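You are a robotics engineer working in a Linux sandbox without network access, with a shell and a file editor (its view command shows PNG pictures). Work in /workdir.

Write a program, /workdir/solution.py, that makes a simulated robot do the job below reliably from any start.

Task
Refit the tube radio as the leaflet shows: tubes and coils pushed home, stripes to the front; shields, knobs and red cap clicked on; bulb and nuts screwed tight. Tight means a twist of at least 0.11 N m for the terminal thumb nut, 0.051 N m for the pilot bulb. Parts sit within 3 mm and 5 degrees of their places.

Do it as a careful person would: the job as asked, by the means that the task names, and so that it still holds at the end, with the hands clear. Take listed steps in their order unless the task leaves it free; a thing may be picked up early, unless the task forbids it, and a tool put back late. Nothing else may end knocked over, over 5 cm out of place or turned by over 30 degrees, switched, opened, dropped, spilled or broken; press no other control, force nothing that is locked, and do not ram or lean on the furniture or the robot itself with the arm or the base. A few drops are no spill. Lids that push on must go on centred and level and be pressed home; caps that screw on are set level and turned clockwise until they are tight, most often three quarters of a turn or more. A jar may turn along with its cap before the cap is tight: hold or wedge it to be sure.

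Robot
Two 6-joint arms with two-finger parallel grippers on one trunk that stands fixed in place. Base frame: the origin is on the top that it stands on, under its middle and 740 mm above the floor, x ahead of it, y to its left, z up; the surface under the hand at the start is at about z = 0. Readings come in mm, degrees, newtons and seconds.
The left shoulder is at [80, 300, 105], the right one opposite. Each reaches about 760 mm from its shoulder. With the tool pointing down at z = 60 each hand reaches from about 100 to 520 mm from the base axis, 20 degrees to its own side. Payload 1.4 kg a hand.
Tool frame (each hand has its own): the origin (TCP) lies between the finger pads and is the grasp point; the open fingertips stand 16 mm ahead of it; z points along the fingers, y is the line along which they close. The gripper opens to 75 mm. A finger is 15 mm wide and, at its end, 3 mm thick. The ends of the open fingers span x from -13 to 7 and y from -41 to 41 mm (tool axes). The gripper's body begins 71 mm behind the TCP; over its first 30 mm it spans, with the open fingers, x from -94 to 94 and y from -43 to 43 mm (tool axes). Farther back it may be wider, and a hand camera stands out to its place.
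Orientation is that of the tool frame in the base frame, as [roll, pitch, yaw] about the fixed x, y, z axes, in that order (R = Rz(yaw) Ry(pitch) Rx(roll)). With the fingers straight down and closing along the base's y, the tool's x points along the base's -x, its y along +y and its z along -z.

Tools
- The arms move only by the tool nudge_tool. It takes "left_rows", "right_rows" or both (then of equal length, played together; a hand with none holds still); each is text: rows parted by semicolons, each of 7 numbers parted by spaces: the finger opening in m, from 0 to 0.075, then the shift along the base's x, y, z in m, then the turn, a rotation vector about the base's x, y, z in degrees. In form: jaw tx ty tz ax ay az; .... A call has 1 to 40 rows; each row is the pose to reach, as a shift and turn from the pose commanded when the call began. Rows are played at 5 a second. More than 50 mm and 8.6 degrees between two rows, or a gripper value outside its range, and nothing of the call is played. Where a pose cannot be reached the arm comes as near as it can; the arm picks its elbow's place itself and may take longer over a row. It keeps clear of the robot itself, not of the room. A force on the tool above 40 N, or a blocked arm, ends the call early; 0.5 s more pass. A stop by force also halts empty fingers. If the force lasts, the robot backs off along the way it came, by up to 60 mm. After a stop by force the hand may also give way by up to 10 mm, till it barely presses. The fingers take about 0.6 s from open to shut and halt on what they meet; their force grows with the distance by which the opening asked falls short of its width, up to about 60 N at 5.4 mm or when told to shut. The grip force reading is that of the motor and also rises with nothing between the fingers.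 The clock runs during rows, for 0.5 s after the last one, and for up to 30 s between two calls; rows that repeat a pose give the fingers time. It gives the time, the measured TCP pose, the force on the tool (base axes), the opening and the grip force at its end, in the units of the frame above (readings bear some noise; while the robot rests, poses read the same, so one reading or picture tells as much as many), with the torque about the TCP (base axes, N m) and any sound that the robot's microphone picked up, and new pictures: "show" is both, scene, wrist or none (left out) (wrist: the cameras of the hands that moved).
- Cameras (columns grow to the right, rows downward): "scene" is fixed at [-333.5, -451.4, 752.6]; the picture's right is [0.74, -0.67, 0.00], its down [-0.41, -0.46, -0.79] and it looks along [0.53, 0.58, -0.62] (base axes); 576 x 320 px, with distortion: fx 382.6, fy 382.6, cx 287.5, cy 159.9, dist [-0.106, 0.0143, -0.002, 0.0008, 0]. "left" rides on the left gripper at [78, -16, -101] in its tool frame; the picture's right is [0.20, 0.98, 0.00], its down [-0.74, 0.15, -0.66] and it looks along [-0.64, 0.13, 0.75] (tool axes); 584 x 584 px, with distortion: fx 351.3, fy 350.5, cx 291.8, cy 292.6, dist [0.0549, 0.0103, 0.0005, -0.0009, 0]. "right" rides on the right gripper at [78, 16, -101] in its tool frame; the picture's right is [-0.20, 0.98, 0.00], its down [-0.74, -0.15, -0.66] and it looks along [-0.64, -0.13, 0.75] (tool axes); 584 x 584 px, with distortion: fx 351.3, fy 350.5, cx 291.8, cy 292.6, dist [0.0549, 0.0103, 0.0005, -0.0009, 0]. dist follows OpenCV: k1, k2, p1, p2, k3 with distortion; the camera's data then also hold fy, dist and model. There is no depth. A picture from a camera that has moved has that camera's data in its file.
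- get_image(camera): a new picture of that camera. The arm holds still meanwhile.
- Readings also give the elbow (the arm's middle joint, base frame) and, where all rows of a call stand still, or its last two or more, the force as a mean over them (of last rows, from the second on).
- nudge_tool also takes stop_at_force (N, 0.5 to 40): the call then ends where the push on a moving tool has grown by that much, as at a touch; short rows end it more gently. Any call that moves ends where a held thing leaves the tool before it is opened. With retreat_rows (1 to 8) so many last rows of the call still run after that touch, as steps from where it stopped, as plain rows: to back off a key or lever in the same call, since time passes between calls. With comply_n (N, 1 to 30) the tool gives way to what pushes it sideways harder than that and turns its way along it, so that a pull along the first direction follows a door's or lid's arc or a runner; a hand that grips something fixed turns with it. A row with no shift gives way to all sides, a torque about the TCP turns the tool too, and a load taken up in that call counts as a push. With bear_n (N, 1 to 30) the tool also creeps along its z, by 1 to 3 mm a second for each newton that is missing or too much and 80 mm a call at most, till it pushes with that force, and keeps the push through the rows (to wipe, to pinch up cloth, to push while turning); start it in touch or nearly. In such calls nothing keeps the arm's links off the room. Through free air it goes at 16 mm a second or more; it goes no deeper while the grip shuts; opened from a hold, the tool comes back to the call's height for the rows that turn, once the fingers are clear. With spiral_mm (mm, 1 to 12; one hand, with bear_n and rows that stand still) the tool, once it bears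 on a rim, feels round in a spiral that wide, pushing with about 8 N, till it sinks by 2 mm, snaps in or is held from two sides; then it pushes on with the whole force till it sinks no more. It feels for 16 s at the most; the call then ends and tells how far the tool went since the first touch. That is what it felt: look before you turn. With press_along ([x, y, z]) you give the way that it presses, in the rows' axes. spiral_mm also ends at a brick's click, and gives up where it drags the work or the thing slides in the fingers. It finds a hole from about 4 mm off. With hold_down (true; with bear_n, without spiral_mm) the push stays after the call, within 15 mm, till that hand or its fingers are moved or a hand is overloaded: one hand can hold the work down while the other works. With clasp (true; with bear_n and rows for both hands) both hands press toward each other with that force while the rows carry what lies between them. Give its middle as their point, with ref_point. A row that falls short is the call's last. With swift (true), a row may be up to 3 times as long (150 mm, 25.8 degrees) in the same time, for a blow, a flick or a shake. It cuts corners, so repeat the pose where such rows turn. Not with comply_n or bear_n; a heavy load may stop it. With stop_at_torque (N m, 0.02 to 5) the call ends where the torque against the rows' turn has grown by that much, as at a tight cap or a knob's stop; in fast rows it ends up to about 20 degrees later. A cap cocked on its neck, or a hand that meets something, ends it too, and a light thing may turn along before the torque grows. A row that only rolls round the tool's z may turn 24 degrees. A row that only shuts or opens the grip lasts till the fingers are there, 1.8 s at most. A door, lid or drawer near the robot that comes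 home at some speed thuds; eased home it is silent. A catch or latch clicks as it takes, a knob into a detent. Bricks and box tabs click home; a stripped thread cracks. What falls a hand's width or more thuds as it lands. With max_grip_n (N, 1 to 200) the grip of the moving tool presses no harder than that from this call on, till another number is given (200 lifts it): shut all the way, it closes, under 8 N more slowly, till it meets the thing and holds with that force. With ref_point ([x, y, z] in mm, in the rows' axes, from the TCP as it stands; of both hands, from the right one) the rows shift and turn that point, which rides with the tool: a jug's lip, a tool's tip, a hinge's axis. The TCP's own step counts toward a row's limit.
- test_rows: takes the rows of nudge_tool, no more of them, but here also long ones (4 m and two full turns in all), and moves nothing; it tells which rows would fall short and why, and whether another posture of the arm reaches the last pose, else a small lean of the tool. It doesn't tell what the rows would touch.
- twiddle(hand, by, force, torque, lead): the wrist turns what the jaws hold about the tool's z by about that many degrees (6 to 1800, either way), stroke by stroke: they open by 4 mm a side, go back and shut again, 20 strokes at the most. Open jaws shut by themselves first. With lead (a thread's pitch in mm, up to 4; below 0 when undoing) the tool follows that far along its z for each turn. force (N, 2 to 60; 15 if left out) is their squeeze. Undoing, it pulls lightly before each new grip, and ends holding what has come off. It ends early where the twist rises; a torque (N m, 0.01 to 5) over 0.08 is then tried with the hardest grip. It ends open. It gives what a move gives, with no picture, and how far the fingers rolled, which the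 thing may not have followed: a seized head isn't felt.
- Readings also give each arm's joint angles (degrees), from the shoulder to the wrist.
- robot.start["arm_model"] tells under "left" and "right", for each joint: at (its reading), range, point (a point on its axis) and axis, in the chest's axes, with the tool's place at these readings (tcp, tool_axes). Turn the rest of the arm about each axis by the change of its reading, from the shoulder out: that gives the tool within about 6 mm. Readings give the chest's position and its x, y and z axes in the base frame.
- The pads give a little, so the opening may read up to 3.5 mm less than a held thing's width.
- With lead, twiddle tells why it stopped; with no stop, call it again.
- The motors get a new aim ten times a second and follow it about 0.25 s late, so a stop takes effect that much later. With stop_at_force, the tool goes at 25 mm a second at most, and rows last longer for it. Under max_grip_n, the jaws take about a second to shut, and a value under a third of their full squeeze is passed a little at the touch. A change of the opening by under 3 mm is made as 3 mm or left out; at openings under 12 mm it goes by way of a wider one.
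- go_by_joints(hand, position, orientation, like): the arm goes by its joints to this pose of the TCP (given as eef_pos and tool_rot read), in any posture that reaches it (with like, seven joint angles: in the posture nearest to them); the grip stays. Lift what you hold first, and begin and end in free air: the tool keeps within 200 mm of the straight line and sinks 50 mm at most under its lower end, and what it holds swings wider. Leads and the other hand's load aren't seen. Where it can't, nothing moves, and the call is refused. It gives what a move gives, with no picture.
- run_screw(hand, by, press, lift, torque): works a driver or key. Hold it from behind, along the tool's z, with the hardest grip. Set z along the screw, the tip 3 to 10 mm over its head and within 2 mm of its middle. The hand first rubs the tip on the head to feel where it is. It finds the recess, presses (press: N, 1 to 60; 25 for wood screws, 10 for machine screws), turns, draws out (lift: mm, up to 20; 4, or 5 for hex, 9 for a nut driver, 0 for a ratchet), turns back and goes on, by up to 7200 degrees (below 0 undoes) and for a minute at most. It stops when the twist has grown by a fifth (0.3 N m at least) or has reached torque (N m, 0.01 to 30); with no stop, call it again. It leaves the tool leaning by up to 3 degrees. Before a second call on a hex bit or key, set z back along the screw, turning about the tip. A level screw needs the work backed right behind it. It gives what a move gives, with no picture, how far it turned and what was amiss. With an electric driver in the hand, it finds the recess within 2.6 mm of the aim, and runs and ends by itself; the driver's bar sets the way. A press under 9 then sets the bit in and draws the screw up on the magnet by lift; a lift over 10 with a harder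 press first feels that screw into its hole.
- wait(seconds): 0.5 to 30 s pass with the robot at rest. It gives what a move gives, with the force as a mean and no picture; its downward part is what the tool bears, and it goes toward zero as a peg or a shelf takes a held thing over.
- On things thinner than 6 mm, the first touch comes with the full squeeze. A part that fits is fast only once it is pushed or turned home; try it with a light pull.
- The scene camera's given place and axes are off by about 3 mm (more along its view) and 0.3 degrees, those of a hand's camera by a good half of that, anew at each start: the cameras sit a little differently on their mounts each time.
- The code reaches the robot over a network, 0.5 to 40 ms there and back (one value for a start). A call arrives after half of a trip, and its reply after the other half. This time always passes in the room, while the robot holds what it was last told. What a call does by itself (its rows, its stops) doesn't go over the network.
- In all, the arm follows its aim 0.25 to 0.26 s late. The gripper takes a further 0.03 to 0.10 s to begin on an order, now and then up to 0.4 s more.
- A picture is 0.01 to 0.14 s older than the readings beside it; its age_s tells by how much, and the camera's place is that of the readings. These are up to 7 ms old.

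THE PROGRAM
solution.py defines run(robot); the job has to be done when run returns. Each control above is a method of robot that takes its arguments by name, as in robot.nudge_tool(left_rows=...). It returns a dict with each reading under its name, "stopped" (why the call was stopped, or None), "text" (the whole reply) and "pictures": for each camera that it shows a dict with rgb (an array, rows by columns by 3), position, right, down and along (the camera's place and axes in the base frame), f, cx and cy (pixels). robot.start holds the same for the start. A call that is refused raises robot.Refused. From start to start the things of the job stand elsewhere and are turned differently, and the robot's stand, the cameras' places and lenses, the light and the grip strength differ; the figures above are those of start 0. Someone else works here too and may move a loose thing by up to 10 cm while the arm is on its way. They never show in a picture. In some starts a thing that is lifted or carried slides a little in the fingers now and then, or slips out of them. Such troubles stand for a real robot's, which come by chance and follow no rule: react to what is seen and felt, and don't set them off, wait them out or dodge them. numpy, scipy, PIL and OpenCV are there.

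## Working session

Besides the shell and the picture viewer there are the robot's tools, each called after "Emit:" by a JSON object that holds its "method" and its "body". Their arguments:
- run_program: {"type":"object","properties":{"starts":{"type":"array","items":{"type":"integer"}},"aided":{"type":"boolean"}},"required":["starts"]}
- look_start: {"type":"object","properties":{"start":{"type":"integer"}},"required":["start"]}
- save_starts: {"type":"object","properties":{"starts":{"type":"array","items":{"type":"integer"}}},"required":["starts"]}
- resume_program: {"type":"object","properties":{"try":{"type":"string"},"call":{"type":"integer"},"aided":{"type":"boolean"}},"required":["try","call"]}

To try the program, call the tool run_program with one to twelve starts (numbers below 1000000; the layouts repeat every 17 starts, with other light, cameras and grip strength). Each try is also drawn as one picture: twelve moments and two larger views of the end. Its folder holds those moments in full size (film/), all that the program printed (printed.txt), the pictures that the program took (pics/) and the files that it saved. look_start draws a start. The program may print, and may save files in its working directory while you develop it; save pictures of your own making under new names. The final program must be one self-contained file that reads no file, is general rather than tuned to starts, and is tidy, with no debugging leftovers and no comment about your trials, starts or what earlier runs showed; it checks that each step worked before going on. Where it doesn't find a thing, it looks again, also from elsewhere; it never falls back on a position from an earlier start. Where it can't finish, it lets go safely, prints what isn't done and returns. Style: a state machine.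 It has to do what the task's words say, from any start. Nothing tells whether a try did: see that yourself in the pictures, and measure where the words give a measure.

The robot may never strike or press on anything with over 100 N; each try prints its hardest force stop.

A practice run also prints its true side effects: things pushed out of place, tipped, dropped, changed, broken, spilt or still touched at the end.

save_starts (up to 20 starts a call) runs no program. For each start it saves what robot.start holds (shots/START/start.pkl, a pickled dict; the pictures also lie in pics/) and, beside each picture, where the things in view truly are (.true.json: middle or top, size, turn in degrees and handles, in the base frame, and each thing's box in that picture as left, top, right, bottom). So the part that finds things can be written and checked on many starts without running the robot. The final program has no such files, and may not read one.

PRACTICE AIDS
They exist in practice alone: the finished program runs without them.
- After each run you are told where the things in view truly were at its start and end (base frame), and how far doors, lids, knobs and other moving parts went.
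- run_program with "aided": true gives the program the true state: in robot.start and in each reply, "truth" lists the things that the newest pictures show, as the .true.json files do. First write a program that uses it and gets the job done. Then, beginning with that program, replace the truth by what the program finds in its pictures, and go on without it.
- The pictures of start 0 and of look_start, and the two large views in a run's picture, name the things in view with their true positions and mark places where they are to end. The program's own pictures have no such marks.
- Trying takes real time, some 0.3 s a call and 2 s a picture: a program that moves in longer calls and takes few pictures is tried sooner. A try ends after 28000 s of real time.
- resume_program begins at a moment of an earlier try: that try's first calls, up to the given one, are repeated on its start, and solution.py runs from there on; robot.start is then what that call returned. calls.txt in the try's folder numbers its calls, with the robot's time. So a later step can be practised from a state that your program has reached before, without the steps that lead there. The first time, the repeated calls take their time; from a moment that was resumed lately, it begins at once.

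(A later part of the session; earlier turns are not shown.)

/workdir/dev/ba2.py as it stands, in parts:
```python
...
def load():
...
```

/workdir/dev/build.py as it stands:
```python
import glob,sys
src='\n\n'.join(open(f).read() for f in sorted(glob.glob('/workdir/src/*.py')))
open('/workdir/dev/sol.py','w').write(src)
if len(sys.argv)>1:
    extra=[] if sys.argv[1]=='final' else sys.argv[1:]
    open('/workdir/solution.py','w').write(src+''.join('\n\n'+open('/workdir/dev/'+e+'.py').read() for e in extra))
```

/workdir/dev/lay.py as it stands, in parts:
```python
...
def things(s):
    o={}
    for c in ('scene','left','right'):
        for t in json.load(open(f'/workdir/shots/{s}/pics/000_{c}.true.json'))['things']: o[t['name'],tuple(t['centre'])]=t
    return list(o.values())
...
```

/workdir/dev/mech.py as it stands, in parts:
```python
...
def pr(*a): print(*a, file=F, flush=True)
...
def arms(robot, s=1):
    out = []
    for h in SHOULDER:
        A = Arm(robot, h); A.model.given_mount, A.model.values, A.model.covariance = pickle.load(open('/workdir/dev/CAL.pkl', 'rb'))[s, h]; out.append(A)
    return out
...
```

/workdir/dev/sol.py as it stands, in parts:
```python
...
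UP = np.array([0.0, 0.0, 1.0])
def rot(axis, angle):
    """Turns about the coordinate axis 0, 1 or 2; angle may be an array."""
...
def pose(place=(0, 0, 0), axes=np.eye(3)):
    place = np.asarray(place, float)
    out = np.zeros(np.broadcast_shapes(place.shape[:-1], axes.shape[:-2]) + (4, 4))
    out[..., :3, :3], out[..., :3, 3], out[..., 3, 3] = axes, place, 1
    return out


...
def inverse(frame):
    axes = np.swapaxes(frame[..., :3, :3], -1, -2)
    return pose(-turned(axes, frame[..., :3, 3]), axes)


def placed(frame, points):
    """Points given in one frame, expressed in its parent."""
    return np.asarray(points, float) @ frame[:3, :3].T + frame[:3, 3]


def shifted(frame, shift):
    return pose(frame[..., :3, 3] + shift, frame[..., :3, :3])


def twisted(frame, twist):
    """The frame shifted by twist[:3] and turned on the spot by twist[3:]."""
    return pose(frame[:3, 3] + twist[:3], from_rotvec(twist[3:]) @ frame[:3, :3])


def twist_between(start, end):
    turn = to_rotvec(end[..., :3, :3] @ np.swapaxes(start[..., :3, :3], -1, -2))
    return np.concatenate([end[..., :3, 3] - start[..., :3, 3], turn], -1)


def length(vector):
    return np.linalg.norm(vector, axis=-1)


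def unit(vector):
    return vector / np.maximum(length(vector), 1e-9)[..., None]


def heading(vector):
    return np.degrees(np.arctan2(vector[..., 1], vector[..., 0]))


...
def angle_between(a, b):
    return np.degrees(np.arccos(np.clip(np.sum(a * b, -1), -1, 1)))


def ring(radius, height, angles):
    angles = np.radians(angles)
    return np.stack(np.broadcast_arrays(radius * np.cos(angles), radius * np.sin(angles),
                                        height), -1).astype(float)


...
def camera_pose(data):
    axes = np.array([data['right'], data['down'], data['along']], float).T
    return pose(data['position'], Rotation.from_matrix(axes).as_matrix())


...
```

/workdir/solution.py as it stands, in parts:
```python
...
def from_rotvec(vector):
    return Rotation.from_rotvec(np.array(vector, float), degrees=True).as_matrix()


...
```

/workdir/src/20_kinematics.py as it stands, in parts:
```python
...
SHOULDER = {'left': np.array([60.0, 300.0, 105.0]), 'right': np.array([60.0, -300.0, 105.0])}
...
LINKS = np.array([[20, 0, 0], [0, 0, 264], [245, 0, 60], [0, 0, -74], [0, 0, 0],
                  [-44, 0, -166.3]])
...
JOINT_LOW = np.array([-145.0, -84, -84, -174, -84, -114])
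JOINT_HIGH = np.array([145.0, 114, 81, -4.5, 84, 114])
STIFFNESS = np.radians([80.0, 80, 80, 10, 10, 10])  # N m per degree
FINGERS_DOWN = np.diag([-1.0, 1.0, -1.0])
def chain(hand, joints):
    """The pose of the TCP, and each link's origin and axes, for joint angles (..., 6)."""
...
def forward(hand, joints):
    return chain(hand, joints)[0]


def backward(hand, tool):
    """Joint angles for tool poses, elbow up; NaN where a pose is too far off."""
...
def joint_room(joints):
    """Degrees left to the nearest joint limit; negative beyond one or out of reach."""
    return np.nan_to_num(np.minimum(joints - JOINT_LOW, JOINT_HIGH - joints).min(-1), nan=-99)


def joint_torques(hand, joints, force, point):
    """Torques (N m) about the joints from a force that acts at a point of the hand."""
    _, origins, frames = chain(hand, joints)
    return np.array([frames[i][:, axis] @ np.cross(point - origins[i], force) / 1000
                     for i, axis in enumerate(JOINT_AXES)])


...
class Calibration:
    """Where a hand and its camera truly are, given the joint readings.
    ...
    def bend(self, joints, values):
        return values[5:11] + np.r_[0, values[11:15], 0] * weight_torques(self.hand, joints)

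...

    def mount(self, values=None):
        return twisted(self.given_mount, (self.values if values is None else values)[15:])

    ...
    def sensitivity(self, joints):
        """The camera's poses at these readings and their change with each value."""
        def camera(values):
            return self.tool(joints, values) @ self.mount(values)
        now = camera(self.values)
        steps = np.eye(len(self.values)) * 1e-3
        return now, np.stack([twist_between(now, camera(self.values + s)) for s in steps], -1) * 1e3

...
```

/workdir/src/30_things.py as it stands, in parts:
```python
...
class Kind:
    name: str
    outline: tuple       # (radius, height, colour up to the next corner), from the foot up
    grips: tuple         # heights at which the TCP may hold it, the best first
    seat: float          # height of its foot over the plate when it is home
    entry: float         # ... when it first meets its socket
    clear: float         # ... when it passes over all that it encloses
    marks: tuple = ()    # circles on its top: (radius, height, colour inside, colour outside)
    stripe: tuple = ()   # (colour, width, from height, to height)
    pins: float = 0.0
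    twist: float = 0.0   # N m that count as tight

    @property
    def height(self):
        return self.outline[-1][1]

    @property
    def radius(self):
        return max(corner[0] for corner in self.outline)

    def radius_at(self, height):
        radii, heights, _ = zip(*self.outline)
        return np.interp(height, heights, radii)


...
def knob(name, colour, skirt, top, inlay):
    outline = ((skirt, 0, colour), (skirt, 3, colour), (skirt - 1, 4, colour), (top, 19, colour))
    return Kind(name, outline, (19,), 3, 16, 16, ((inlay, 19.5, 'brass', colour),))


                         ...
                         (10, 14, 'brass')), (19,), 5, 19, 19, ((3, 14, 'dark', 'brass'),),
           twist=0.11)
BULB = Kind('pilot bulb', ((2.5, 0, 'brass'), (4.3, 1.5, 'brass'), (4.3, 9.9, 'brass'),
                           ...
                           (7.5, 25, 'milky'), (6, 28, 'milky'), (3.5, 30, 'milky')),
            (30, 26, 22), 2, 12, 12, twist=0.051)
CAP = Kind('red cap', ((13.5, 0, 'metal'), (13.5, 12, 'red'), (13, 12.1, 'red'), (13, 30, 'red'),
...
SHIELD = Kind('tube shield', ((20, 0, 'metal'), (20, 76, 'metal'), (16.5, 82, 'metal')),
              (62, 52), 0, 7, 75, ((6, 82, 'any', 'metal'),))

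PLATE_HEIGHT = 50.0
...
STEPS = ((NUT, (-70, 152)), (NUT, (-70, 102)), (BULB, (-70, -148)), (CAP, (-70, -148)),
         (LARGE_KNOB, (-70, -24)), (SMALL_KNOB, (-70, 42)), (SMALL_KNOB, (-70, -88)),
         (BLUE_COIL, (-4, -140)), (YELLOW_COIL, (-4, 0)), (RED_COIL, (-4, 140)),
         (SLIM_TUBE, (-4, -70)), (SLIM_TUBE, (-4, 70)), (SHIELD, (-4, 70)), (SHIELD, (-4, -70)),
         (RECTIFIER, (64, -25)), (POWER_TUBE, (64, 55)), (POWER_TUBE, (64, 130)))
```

```bash
cd /workdir/src; cat > 35_room.py <<'E'
# --------------------------------------------------------------------------------- obstacles

ROOMY = 25.0  # a clearance beyond which nothing is gained


class Block:
    """A box between two corners of a frame, its upright edges rounded."""

    def __init__(self, frame, low, high, rounding=0.0):
        self.frame = frame @ pose(np.add(low, high) / 2)
        self.half, self.rounding = np.subtract(high, low) / 2, rounding
        self.span = np.abs(self.frame[:3, :3]) @ self.half

    def distance(self, points):
        def corner(a, b):
            return np.hypot(np.maximum(a, 0), np.maximum(b, 0)) + np.minimum(np.maximum(a, b), 0)
        local = np.abs((points - self.frame[:3, 3]) @ self.frame[:3, :3]) - self.half
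        x, y, z = np.moveaxis(local, -1, 0)
        return corner(corner(x + self.rounding, y + self.rounding) - self.rounding, z)


def column(frame, radius, low, high):
    return Block(frame, (-radius, -radius, low), (radius, radius, high), radius)


def clearance(spheres, blocks, enough=ROOMY):
    """The least gap to the blocks for each set of spheres (..., spheres, x y z radius)."""
    flat = spheres.reshape(-1, 4)
    gaps = np.full(len(flat), enough)
    low, high = (flat[:, :3].T - flat[:, 3] - enough).copy(), (flat[:, :3].T + flat[:, 3] + enough).copy()
    lowest, highest = low.min(1, initial=np.inf), high.max(1, initial=-np.inf)
    for block in blocks:
        first, last = block.frame[:3, 3] - block.span, block.frame[:3, 3] + block.span
        if (lowest < last).all() and (highest > first).all():
            near = np.flatnonzero(((low < last[:, None]) & (high > first[:, None])).all(0))
            gaps[near] = np.minimum(gaps[near], block.distance(flat[near, :3]) - flat[near, 3])
    return gaps.reshape(spheres.shape[:-1]).min(-1)


def moved_spheres(frames, spheres):
    spheres = np.asarray(spheres, float)
    centres = spheres[:, :3] @ np.swapaxes(frames[..., :3, :3], -1, -2) + frames[..., None, :3, 3]
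    return np.concatenate([centres, np.broadcast_to(spheres[:, 3:], centres.shape[:-1] + (1,))], -1)


def finger_section(depth):
    """Back edge, front edge and thickness of a finger at some z of the tool."""
    return np.interp(depth, [-52, -38, -22, 15.5], [-92, -60, -40, -7]), 7.0, 6.9 - depth / 4


@lru_cache(None)
def hand_spheres(hand, jaw):
    spheres = []
    for depth in (13.8, 9, 3, -4, -13, -24, -37, -53):
        back, front, thick = finger_section(depth)
        count = 2 + int((front - back - thick) / max(14, 1.1 * thick))
        spheres += [(x, side * (jaw + thick) / 2, depth, thick / 2) for side in (-1, 1)
                    for x in np.linspace(back + thick / 2, front - thick / 2 + 0.5, count)]
    spheres += [(x, y, -80, 17) for x in (-82, -56, -30, -4) for y in (-30, 0, 30)]
    spheres += [(-44, 0, z, 35) for z in (-110, -145, -180)] + [(-82, 0, -104, 19)]
    camera = np.array([83, -17.5 if hand == 'left' else 17.5, -107, 18])
    spheres += [camera, *np.linspace((-15, 0, -122, 13), camera * [1, 1, 1, 0.6], 5)[1:4]]
    return np.array(spheres, float)


LINK_SPHERES = {1: [(0, 0, z, 38) for z in (70, 120, 170, 215, 264)],
                2: [(x, 0, 58, 38) for x in (55, 105, 155, 200, 245)],
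                3: [(48, 0, -28, 36), (68, 0, -74, 38)]}


def stand_blocks():
    """The camera mast and the feet of the arms."""
    blocks = [column(pose(), 50, 0, 75), column(pose((-10, 0, 0)), 35, 0, 900)]
    for shoulder in SHOULDER.values():
        foot = pose(shoulder * [1, 1, 0])
        blocks += [column(foot, 50, 0, 140), Block(foot, (-38, -102, 0), (38, 102, 12))]
    return blocks


def chassis_blocks(frame):
    blocks = [Block(frame, (-107, -180, -PLATE_HEIGHT), (103, 180, 0)),
              Block(frame, (38, -163, 0), (94, -87, 57))]
    for kind, place in STEPS:
        if kind.post:
            blocks.append(column(frame @ pose((*place, 0)), kind.post, 0, kind.entry))
    return blocks
E
python3 - <<'E'
import re
s=open('30_things.py').read()
s=s.replace("    pins: float = 0.0\n","    pins: float = 0.0\n    post: float = 0.0    # radius of what stands on the plate to take it\n")
s=s.replace("((inlay, 19.5, 'brass', colour),))","((inlay, 19.5, 'brass', colour),), post=5)").replace("twist=0.11)","post=7, twist=0.11)").replace("twist=0.051)","post=10.5, twist=0.051)").replace("((6, 82, 'any', 'metal'),))","((6, 82, 'any', 'metal'),), post=18)")
open('30_things.py','w').write(s)
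s=open('20_kinematics.py').read()
s=s.replace('''    def mount(self''','''    def links(self, joints):
        """The true poses of the tool and of each link."""
        tool, origins, frames = chain(self.hand, joints + self.bend(joints, self.values))
        foot = self.foot(self.values)
        return foot @ tool, [foot @ pose(*link) for link in zip(origins, frames)]

    def mount(self''')
open('20_kinematics.py','w').write(s)
E
cat > 60_arm.py <<'E'
# -------------------------------------------------------------------------------------- arms

class Trouble(Exception):
    """A step did not work out."""


def eased(count):
    """Shares of a move, row by row, for a move of so many rows at full speed."""
    speeds = np.r_[0.35, 0.7, np.ones(max(0, int(np.ceil(count - 2.3)))), 0.75, 0.4, 0.1]
    speeds = speeds if count > 1 else np.array([0.6, 0.4])
    return np.cumsum(speeds) / speeds.sum()


class Arm:
    """Moves one hand in true coordinates and keeps track of the pose that was commanded."""
    BACKLASH = 0.11
    RAISED = np.array([-20.0, -4, -8, 0])  # shoulder, elbow, wrist and lean, clear of the table
    DETOURS = ((0, 0), (-7, 0), (0, -10), (-15, 0), (-5, -20), (-28, 3), (-12, -32))

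    def __init__(self, robot, hand):
        self.robot, self.hand = robot, hand
        self.side = np.sign(SHOULDER[hand][1])
        self.swing = 0.0
        self.note(robot.start)
        self.aim, self.jaw = self.read_pose, min(self.width, 75.0)
        camera = camera_pose(robot.start['pictures'][hand])
        self.model = Calibration(hand, inverse(self.read_pose) @ camera)
        self.trim = np.zeros(3)
        self.load = np.zeros((0, 4))

    def note(self, reply):
        def reading(name):
            return np.array(reply[f'{self.hand}_{name}'])
        self.reply = reply
        axes = Rotation.from_euler('xyz', reading('tool_rot'), degrees=True).as_matrix()
        self.read_pose = pose(reading('eef_pos'), axes)
        self.force, self.torque = reading('ft_force'), reading('ft_torque')
        self.width = float(reading('width'))
        self.joints = backward(self.hand, self.read_pose)
        self.joints[0] += np.clip(self.swing - self.joints[0], -self.BACKLASH, self.BACKLASH)
        self.swing = self.joints[0]

    @property
    def tool(self):
        return self.model.tool(self.joints)

    # What the arm would touch.

    def spheres(self, joints, jaw, load):
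        tool, links = self.model.links(joints)
        hand = moved_spheres(tool, np.r_[hand_spheres(self.hand, round(jaw)), load])
        limbs = [moved_spheres(links[i], spheres) for i, spheres in LINK_SPHERES.items()]
        return hand, np.concatenate(limbs, -2), links[1]

    def room(self, joints, blocks, jaw, load=np.zeros((0, 4))):
        """Clearance from the blocks and the arm's own upper link, and height over the table."""
        hand, limbs, upper = self.spheres(joints, jaw, load)
        local = (hand[..., :3] - upper[..., None, :3, 3]) @ upper[..., :3, :3]
        local[..., 2] -= np.clip(local[..., 2], 0, LINKS[1, 2])
        own = (length(local) - hand[..., 3]).min(-1) - 40
        spheres = np.concatenate([hand, limbs], -2)
        return np.minimum(clearance(spheres, blocks), own), (spheres[..., 2] - spheres[..., 3]).min(-1)

    def raised(self, joints):
        return np.r_[joints[0], self.RAISED, joints[5]]

    def route(self, goal, blocks):
        """The shortest of a few ways through the air to the goal, as joint waypoints."""
        start, jaw = self.joints, self.width if len(self.load) else max(self.jaw, self.width)

        def room(joints):
            return np.minimum(*self.room(joints, blocks, jaw, self.load))

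        @lru_cache(None)
        def slack(a, b):
            path = np.linspace(a, b, 3 + int(np.max(np.abs(np.subtract(a, b)) / [2, 2, 2, 3, 3, 6])))
            tips = forward(self.hand, path)[:, :3, 3]
            needed = [gap - 2 + 0.1 * length(tips - tip) for gap, tip in ends]
            return np.min(room(path) - np.minimum(np.minimum(*needed), 16))

        def detours(joints):
            ways = [joints + (0, *change, 0, 0, 0) for change in self.DETOURS]
            ways += [(joints + self.raised(joints)) / 2, self.raised(joints)]
            return [ways[0]] + [np.clip(way, JOINT_LOW, JOINT_HIGH) for way in ways[1:]]

        def duration(way):
            return np.sum(np.max(np.abs(np.diff(way, axis=0)) * [1, 1.5, 1.5, 1, 1, 0.6], -1) ** 0.9)

        ends = [(room(end), forward(self.hand, end)[:3, 3]) for end in (start, goal)]
        ways = [[start, a, b, goal] for a in detours(start) for b in detours(goal)]
        for way in sorted(ways, key=duration):
            legs = [(tuple(a), tuple(b)) for a, b in zip(way, way[1:]) if length(a - b) > 0]
            if all(slack(*leg) >= 0 for leg in legs[::2] + legs[1::2]):
                return [np.array(end) for _, end in legs]
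        raise Trouble('there is no free way for the arm')

    # Moves.

    def send(self, aims, **options):
        """Play commanded poses; False if the robot stopped on the way."""
        for first in range(0, len(aims), 40):
            batch = np.array(aims[first:first + 40])
            rows = twist_between(self.aim, batch) / [1000, 1000, 1000, 1, 1, 1]
            text = ';'.join(' '.join(f'{v:.5f}' for v in (self.jaw / 1000, *row)) for row in rows)
            self.note(self.robot.nudge_tool(**{self.hand + '_rows': text}, **options))
            self.aim = self.read_pose if self.reply['stopped'] else batch[-1]
            if self.reply['stopped']:
                return False
        return True

    def play(self, aims, **options):
        if not self.send(aims, **options):
            raise Trouble(self.reply['stopped'])

    def travel(self, goal, blocks):
        """Go through free air to these joint angles."""
        limits = (40, 8.4) if len(self.load) else (50, 13)
        aims, here = [], backward(self.hand, self.aim)
        for end in self.route(goal, blocks):
            path = np.linspace(here, end, 40)
            poses = forward(self.hand, path)
            steps = length(twist_between(poses[:-1], poses[1:]).reshape(-1, 2, 3))
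            rows = np.r_[0, np.cumsum(np.max(steps / limits, -1) + 1e-9)]
            shares = np.interp(eased(rows[-1]), rows / rows[-1], np.linspace(0, 1, 40))
            aims += list(forward(self.hand, here + np.outer(shares, end - here)))
            here = end
        self.trim = np.zeros(3)
        self.play(aims, swift=not len(self.load))

    def aim_for(self, tool, force=(0, 0, 0), point=None):
        """The command under which the soft arm stands at this pose and exerts this force."""
        joints = self.model.joints(shifted(tool, self.trim))
        if not np.isfinite(joints).all():
            raise Trouble('the pose is out of reach')
        point = tool[:3, 3] if point is None else point
        return forward(self.hand, joints + joint_torques(self.hand, joints, force, point) / STIFFNESS)

    def glide(self, tool, speed=60, force=(0, 0, 0), point=None, **options):
        """A straight move, at most speed mm a second."""
        twist = twist_between(self.aim, self.aim_for(tool, force, point))
        count = int(max(length(twist[:3]) * 5 / speed, length(twist[3:]) / 4)) + 2
        shares = np.sin(np.linspace(0, np.pi / 2, count + 1)[1:]) ** 2
        return self.send([twisted(self.aim, twist * share) for share in shares], **options)

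    def settle(self, tool, point=(0, 0, 0), within=0.6, tries=5):
        """Work against the joints' friction till a point that rides on the hand is in place."""
        for attempt in range(tries + 1):
            miss = placed(tool, point) - placed(self.tool, point)
            if length(miss * [1, 1, 0.5]) < within or attempt == tries:
                return length(miss)
            self.trim = np.clip(self.trim + 0.6 * miss, -8, 8)
            self.glide(tool)

    def set_jaw(self, opening, **options):
        self.jaw = float(np.clip(opening, 0, 75))
        self.send([self.aim] * 2, **options)

    # Looking.

    def outlooks(self, target, distances, ray=(0, -0.28, 1)):
        """Joint angles that put the target on a ray of the camera, and the camera's places."""
        pitch, lean, roll = np.mgrid[-66:11:11, -48:49:12, -108:109:18].reshape(3, -1)
        swing = rot(2, heading(target - SHOULDER[self.hand]))
        axes = swing @ rot(1, pitch) @ rot(0, lean) @ rot(2, roll) @ FINGERS_DOWN
        seen = placed(self.model.mount(), np.outer(distances, unit(np.array(ray, float))))
        tools = np.concatenate([pose(target - axes @ point, axes) for point in seen])
        joints = self.model.joints(tools)
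        good = joint_room(joints) > 1
        return joints[good], (tools[good] @ self.model.mount())[:, :3, 3]
E
cat > ../dev/ex10.py <<'E'
def run(robot):
    A = {h: Arm(robot, h) for h in SHOULDER}; rng = np.random.default_rng(0); TR = {}; D = []
    def shot(a, tag):
        a.play([a.aim], show='wrist'); r = a.reply; p = dict(r['pictures'][a.hand])
        for t in r.get('truth') or []: TR[t['name'], tuple(t['centre'])] = t
        p['png'] = cv2.imencode('.png', p.pop('rgb'))[1]
        D.append(dict(tag=tag, hand=a.hand, joints=a.joints.copy(), width=a.width, pic=p, truth=r.get('truth'), mount=a.model.given_mount))
        pr(tag, a.hand, r['clock'], a.joints, a.joints-backward(a.hand, a.aim))
    for t in robot.start['truth']: TR[t['name'], tuple(t['centre'])] = t
    B = stand_blocks()
    def blocks(a):
        o = A['left' if a.hand == 'right' else 'right']; h, l, _ = o.spheres(o.joints, 75, o.load)
        return B+[column(pose(s[:3]), s[3], -s[3], s[3]) for s in l]+[Block(o.tool, (-95, -60, -215), (100, 60, 16))]
    try:
        for a in A.values():
            a.travel(a.joints+[0, -14, -4, 0, 0, 0], B); a.travel(a.raised([a.side*30, 0, 0, 0, 0, 0]), B)
        for a in A.values():
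            for sw in (30, -15, -60):
                a.travel(np.array([a.side*sw, -22, 9, -7, 0, 0.]), blocks(a)); shot(a, 'sweep')
            a.travel(a.raised([a.side*45, 0, 0, 0, 0, 0]), blocks(a))
        c = [t for t in TR.values() if t['name'] == 'radio chassis'][0]['centre']; C = pose((c[0], c[1], 50))
        B += chassis_blocks(C)+[Block(C @ pose((190, 0, -50), rot(1, 20)), (0, -215, 0), (100, 215, 300))]
        B += [Block(pose(), (-200, -1100, 0), (900, c[1]-190, 125)), Block(pose(), (-200, c[1]+190, 0), (900, 1100, 125)), Block(pose(), (480, -1100, 0), (900, 1100, 180))]
        for a in A.values():
            J, E = (np.concatenate(x) for x in zip(*[a.outlooks(placed(C, (10, y, 0)), (190, 260)) for y in (-70, 0, 70)]))
            k = rng.permutation(len(J))[:1500]; J, E = J[k], E[k]
            J = J[(E[:, 2] > 190) & (a.room(J, blocks(a), 75)[0] > 24) & (a.model.tool(J)[:, 2, 3] > 115)][:300]; pr(len(J))
            S = a.model.sensitivity(J)[1]; P = a.model.covariance.copy(); N = a.model.NOISE
            for i in range(12):
                G = S@P@S.swapaxes(1, 2)+N; k = np.argmax(np.linalg.slogdet(G)[1]-abs(J-a.joints).max(1)/150)
                P = P-P@S[k].T@np.linalg.solve(G[k], S[k]@P); a.travel(J[k], blocks(a)); shot(a, 'plate')
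            for rad, bs in ((450, (-45, -17, 12, 40, 68)), (230, (90, 45, 0, -45, -85))):
                for b in bs:
                    t = SHOULDER[a.hand]*[1, 1, 0]+ring(rad, 0, b*a.side); J, E = a.outlooks(t, (290, 340))
                    cost = angle_between(unit(E-t), UP)+abs(J-a.joints).max(1)/8+1000*(a.room(J, blocks(a), 75)[0] < 20)
                    k = np.argmin(cost); pr(t, E[k], cost[k])
                    if cost[k] < 1000: a.travel(J[k], blocks(a)); shot(a, 'survey')
            a.travel(a.raised([a.side*45, 0, 0, 0, 0, 0]), blocks(a))
    finally:
        pickle.dump((D, list(TR.values())), open('data.pkl', 'wb'))
E
cd ../dev; python3 build.py mech ex10; df -h /workdir | tail -1
```

```text
/dev/vda        252G  2.2G   79G   3% /
```

Emit:
{"method": "run_program", "body": {"starts": [5], "aided": true}}

```text
start 5: the program crashed; ended at 2 s after 1 calls; force stops 0; side effects: none; picture: runs/012_start5/film.png
truly, at the start (base frame, mm): terminal thumb nut middle [469.0, 424.0, 7.0], turned -109.0 degrees; terminal thumb nut middle [460.0, 318.0, 7.0], turned 124.0 degrees; red bulb cap middle [155.0, -35.0, 14.0], turned -33.0 degrees; small knob middle [420.0, -255.0, 10.0], turned -84.0 degrees; large knob middle [114.0, -108.0, 10.0], turned 9.0 degrees; small knob middle [254.0, -236.0, 10.0], turned -92.0 degrees; blue coil middle [421.0, 18.0, 41.0], turned -75.0 degrees; slim tube middle [299.0, 601.0, 50.0], turned -58.0 degrees; slim tube middle [336.0, 541.0, 50.0], turned -58.0 degrees; tube shield middle [485.0, 185.0, 20.0], turned -85.0 degrees; tube shield middle [284.0, -130.0, 20.0], turned 83.0 degrees; power tube middle [341.0, 667.0, 62.0], turned -58.0 degrees; power tube middle [414.0,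 548.0, 62.0], turned -58.0 degrees; rectifier tube middle [377.0, 608.0, 63.0], turned -58.0 degrees; radio chassis middle [325.0, 260.0, 53.0], turned -90.0 degrees; leaflet middle [619.0, 280.0, 133.0], turned -90.0 degrees
truly, at the end (base frame, mm): terminal thumb nut middle [469.0, 424.0, 7.0], turned -109.0 degrees; terminal thumb nut middle [460.0, 318.0, 7.0], turned 124.0 degrees; red bulb cap middle [155.0, -35.0, 14.0], turned -33.0 degrees; small knob middle [420.0, -255.0, 10.0], turned -84.0 degrees; large knob middle [114.0, -108.0, 10.0], turned 9.0 degrees; small knob middle [254.0, -236.0, 10.0], turned -92.0 degrees; red coil middle [436.0, -40.0, 41.0], turned -75.0 degrees; yellow coil middle [451.0, -98.0, 41.0], turned -75.0 degrees; blue coil middle [421.0, 18.0, 41.0], turned -75.0 degrees; slim tube middle [299.0, 601.0, 50.0], turned -58.0 degrees; slim tube middle [336.0, 541.0, 50.0], turned -58.0 degrees; tube shield middle [485.0, 185.0, 20.0], turned -85.0 degrees; tube shield middle [284.0, -130.0, 20.0], turned 83.0 degrees; power tube middle [341.0, 667.0, 62.0], turned -58.0 degrees; power tube middle [414.0, 548.0, 62.0], turned -58.0 degrees; rectifier tube middle [377.0, 608.0, 63.0], turned -58.0 degrees
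Traceback (most recent call last):
  File "solution.py", line 667, in run
    a.travel(a.joints+[0, -14, -4, 0, 0, 0], B); a.travel(a.raised([a.side*30, 0, 0, 0, 0, 0]), B)
                                                 ~~~~~~~~^^^^^^^^^^^^^^^^^^^^^^^^^^^^^^^^^^^^^^^^^
  File "solution.py", line 537, in travel
    for end in self.route(goal, blocks):
               ~~~~~~~~~~^^^^^^^^^^^^^^
  File "solution.py", line 513, in route
    raise Trouble('there is no free way for the arm')
<run_path>.Trouble: there is no free way for the arm
```

```bash
cd /workdir; tr -s ' ' < runs/012*/log.txt | cut -c1-120 | head -48
```

```text
(no output)
```

```bash
cd /workdir/dev; sed -i 's/for z in (70, 120, 170, 215, 264)/for z in (120, 170, 215, 264)/' ../src/35_room.py; cat > fake.py <<'E'
import pickle,sys,runpy,time,os,numpy as np
from scipy.spatial.transform import Rotation as Ro
sys.path.insert(0,'/workdir/dev');import lay
class Fake:
    class Refused(Exception): pass
    def __init__(s,n):
        s.start=pickle.load(open(f'/workdir/shots/{n}/start.pkl','rb'));s.start['truth']=lay.things(n);s.r=dict(s.start);s.r['stopped']=None
    def nudge_tool(s,**k):
        r=s.r=dict(s.r)
        for h in ('left','right'):
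            if h+'_rows' in k:
                a=np.array([[float(v) for v in x.split()] for x in k[h+'_rows'].split(';')]);m=3 if k.get('swift') else 1
                b=np.r_[a[:1]*0,a];R=Ro.from_rotvec(b[:,4:],degrees=True)
                assert len(a)<=40 and np.linalg.norm(np.diff(b[:,1:4],axis=0),axis=1).max()<.05*m and np.degrees((R[1:]*R[:-1].inv()).magnitude().max())<8.6*m
                r[h+'_eef_pos']=np.array(r[h+'_eef_pos'])+a[-1,1:4]*1000;r[h+'_tool_rot']=(R[-1]*Ro.from_euler('xyz',r[h+'_tool_rot'],degrees=True)).as_euler('xyz',degrees=True);r[h+'_width']=a[-1,0]*1000;r['clock']+=.5+.2*len(a)
        return r
if __name__=='__main__':
    os.makedirs('/tmp/f',exist_ok=True);os.chdir('/tmp/f');t=time.time();runpy.run_path('/workdir/solution.py')['run'](Fake(int(sys.argv[1])));print('cpu',time.time()-t)
E
python3 build.py mech ex10; python3 fake.py 5; tr -s ' ' < /tmp/f/log.txt | cut -c1-70 | head -42
```

```text
cpu 1.1087825298309326
sweep left 9.0 [ 29.9 -22. 9. -7. 0. 0. ] [-0.1 0. -0. 0. 0. 0. ]
sweep left 11.6 [-14.9 -22. 9. -7. 0. 0. ] [ 0.1 0. -0. 0. 0. 0. ]
sweep left 14.2 [-59.9 -22. 9. -7. -0. -0. ] [ 0.1 0. -0. 0. -0. -0. ]
sweep right 19.099999999999998 [-29.9 -22. 9. -7. 0. 0. ] [ 0.1 0. -0.
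sweep right 21.699999999999996 [ 14.9 -22. 9. -7. 0. 0. ] [-0.1 0. -0.
sweep right 24.299999999999994 [ 59.9 -22. 9. -7. 0. 0. ] [-0.1 0. -0.
300
plate left 29.799999999999994 [ 8.7 9.5 4.5 -14.6 -0. 15.7] [ 0.1 0. -
plate left 34.0 [-68.4 -3.7 37.1 -11.9 51.5 -22.3] [ 0.1 0. -0. -0. 0.
plate left 37.6 [ 38.9 -16.6 24.3 -12.8 -32. -108.2] [-0.1 0. 0. -0. 0
plate left 41.6 [-41.3 -35.6 38. -30.9 22.1 107.7] [ 0.1 0. 0. -0. 0. 
plate left 44.6 [ 31.9 -2.7 32.9 -16.8 -53.5 14.3] [-0.1 -0. 0. -0. -0
plate left 47.00000000000001 [ 36.1 -35.2 37.8 -26.8 -26.7 44.1] [-0.1
plate left 49.60000000000001 [-19.5 -2.3 8.5 -5.5 26.3 100.5] [ 0.1 0.
plate left 52.20000000000001 [-46.1 2.2 4.2 -6.4 26.4 80.9] [ 0.1 0. 0
plate left 56.20000000000001 [-51.3 -34. 39.5 -29.8 26.6 -62.4] [ 0.1 
plate left 58.600000000000016 [-68.4 -3.7 37.1 -11.9 51.5 -22.3] [ 0.1
plate left 60.20000000000002 [-68.4 -3.7 37.1 -11.9 51.5 -22.3] [ 0.1 
plate left 63.40000000000002 [-17.6 12.9 0.4 -13. -12. -40.4] [-0.1 -0
[378.2 -18.2 0. ] [344.6 28.8 335.1] 25.337650235451484
survey left 67.40000000000002 [-22.7 17.9 -15.2 -14.4 -30.6 84.1] [ 0.
[490.3 168.4 0. ] [438.6 194.1 335.1] 13.263516545187802
survey left 70.00000000000003 [ 5.1 17.9 -15.2 -14.4 -30.6 84.1] [-0.1
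[500.2 393.6 0. ] [442.5 390.9 335.1] 13.415969825638598
survey left 72.60000000000004 [ 34.1 17.9 -15.2 -14.4 -30.6 84.1] [-0.
[404.7 589.3 0. ] [443.4 555.1 285.4] 12.33684950741822
survey left 76.20000000000005 [ 50.1 28. -26.7 -10.8 -13.9 97.7] [-0.1
[228.6 717.2 0. ] [278.7 705.3 285.4] 13.759442389288402
survey left 79.00000000000004 [ 78.1 28. -26.7 -10.8 -13.9 97.7] [-0.1
[ 60. 530. 0.] [ 52. 536.8 289.8] 8.193687019934279
survey left 82.00000000000004 [126.8 -8.2 21.2 -6.8 -25.7 67.2] [-0.1 
[222.6 462.6 0. ] [221.8 473.2 289.8] 7.698651110454421
survey left 84.60000000000005 [ 82. -8.2 21.2 -6.8 -25.7 67.2] [ 0.1 -
[290. 300. 0.] [296.8 308. 289.8] 7.72601010360496
survey left 87.20000000000006 [ 37. -8.2 21.2 -6.8 -25.7 67.2] [ 0.1 -
[222.6 137.4 0. ] [233.2 138.2 289.8] 7.725708603626186
survey left 89.80000000000007 [ -8. -8.2 21.2 -6.8 -25.7 67.2] [ 0.1 -
[80. 70.9 0. ] [ 88.7 64.8 289.8] 7.100741690948077
survey left 92.20000000000007 [-48. -8.2 21.2 -6.8 -25.7 67.2] [ 0.1 0
85
plate right 100.10000000000007 [ 51.3 44.9 -55.4 -10.4 15.5 -81. ] [-0
plate right 105.90000000000006 [ 82.1 24.6 11.3 -85. -38.6 94.7] [-0.1
```

```bash
cd /workdir/dev; python3 - <<'E'
s=open('ex10.py').read()
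s=s.replace("shot(a, 'plate')","shot(a, 'plate'); m = length(J-J[k]) > 25; J, S = J[m], S[m]")
open('ex10.py','w').write(s)
E
python3 build.py mech ex10; python3 fake.py 5; python3 fake.py 0; python3 fake.py 9
```

```text
cpu 1.1202118396759033
cpu 1.084867000579834
cpu 1.1505942344665527
```

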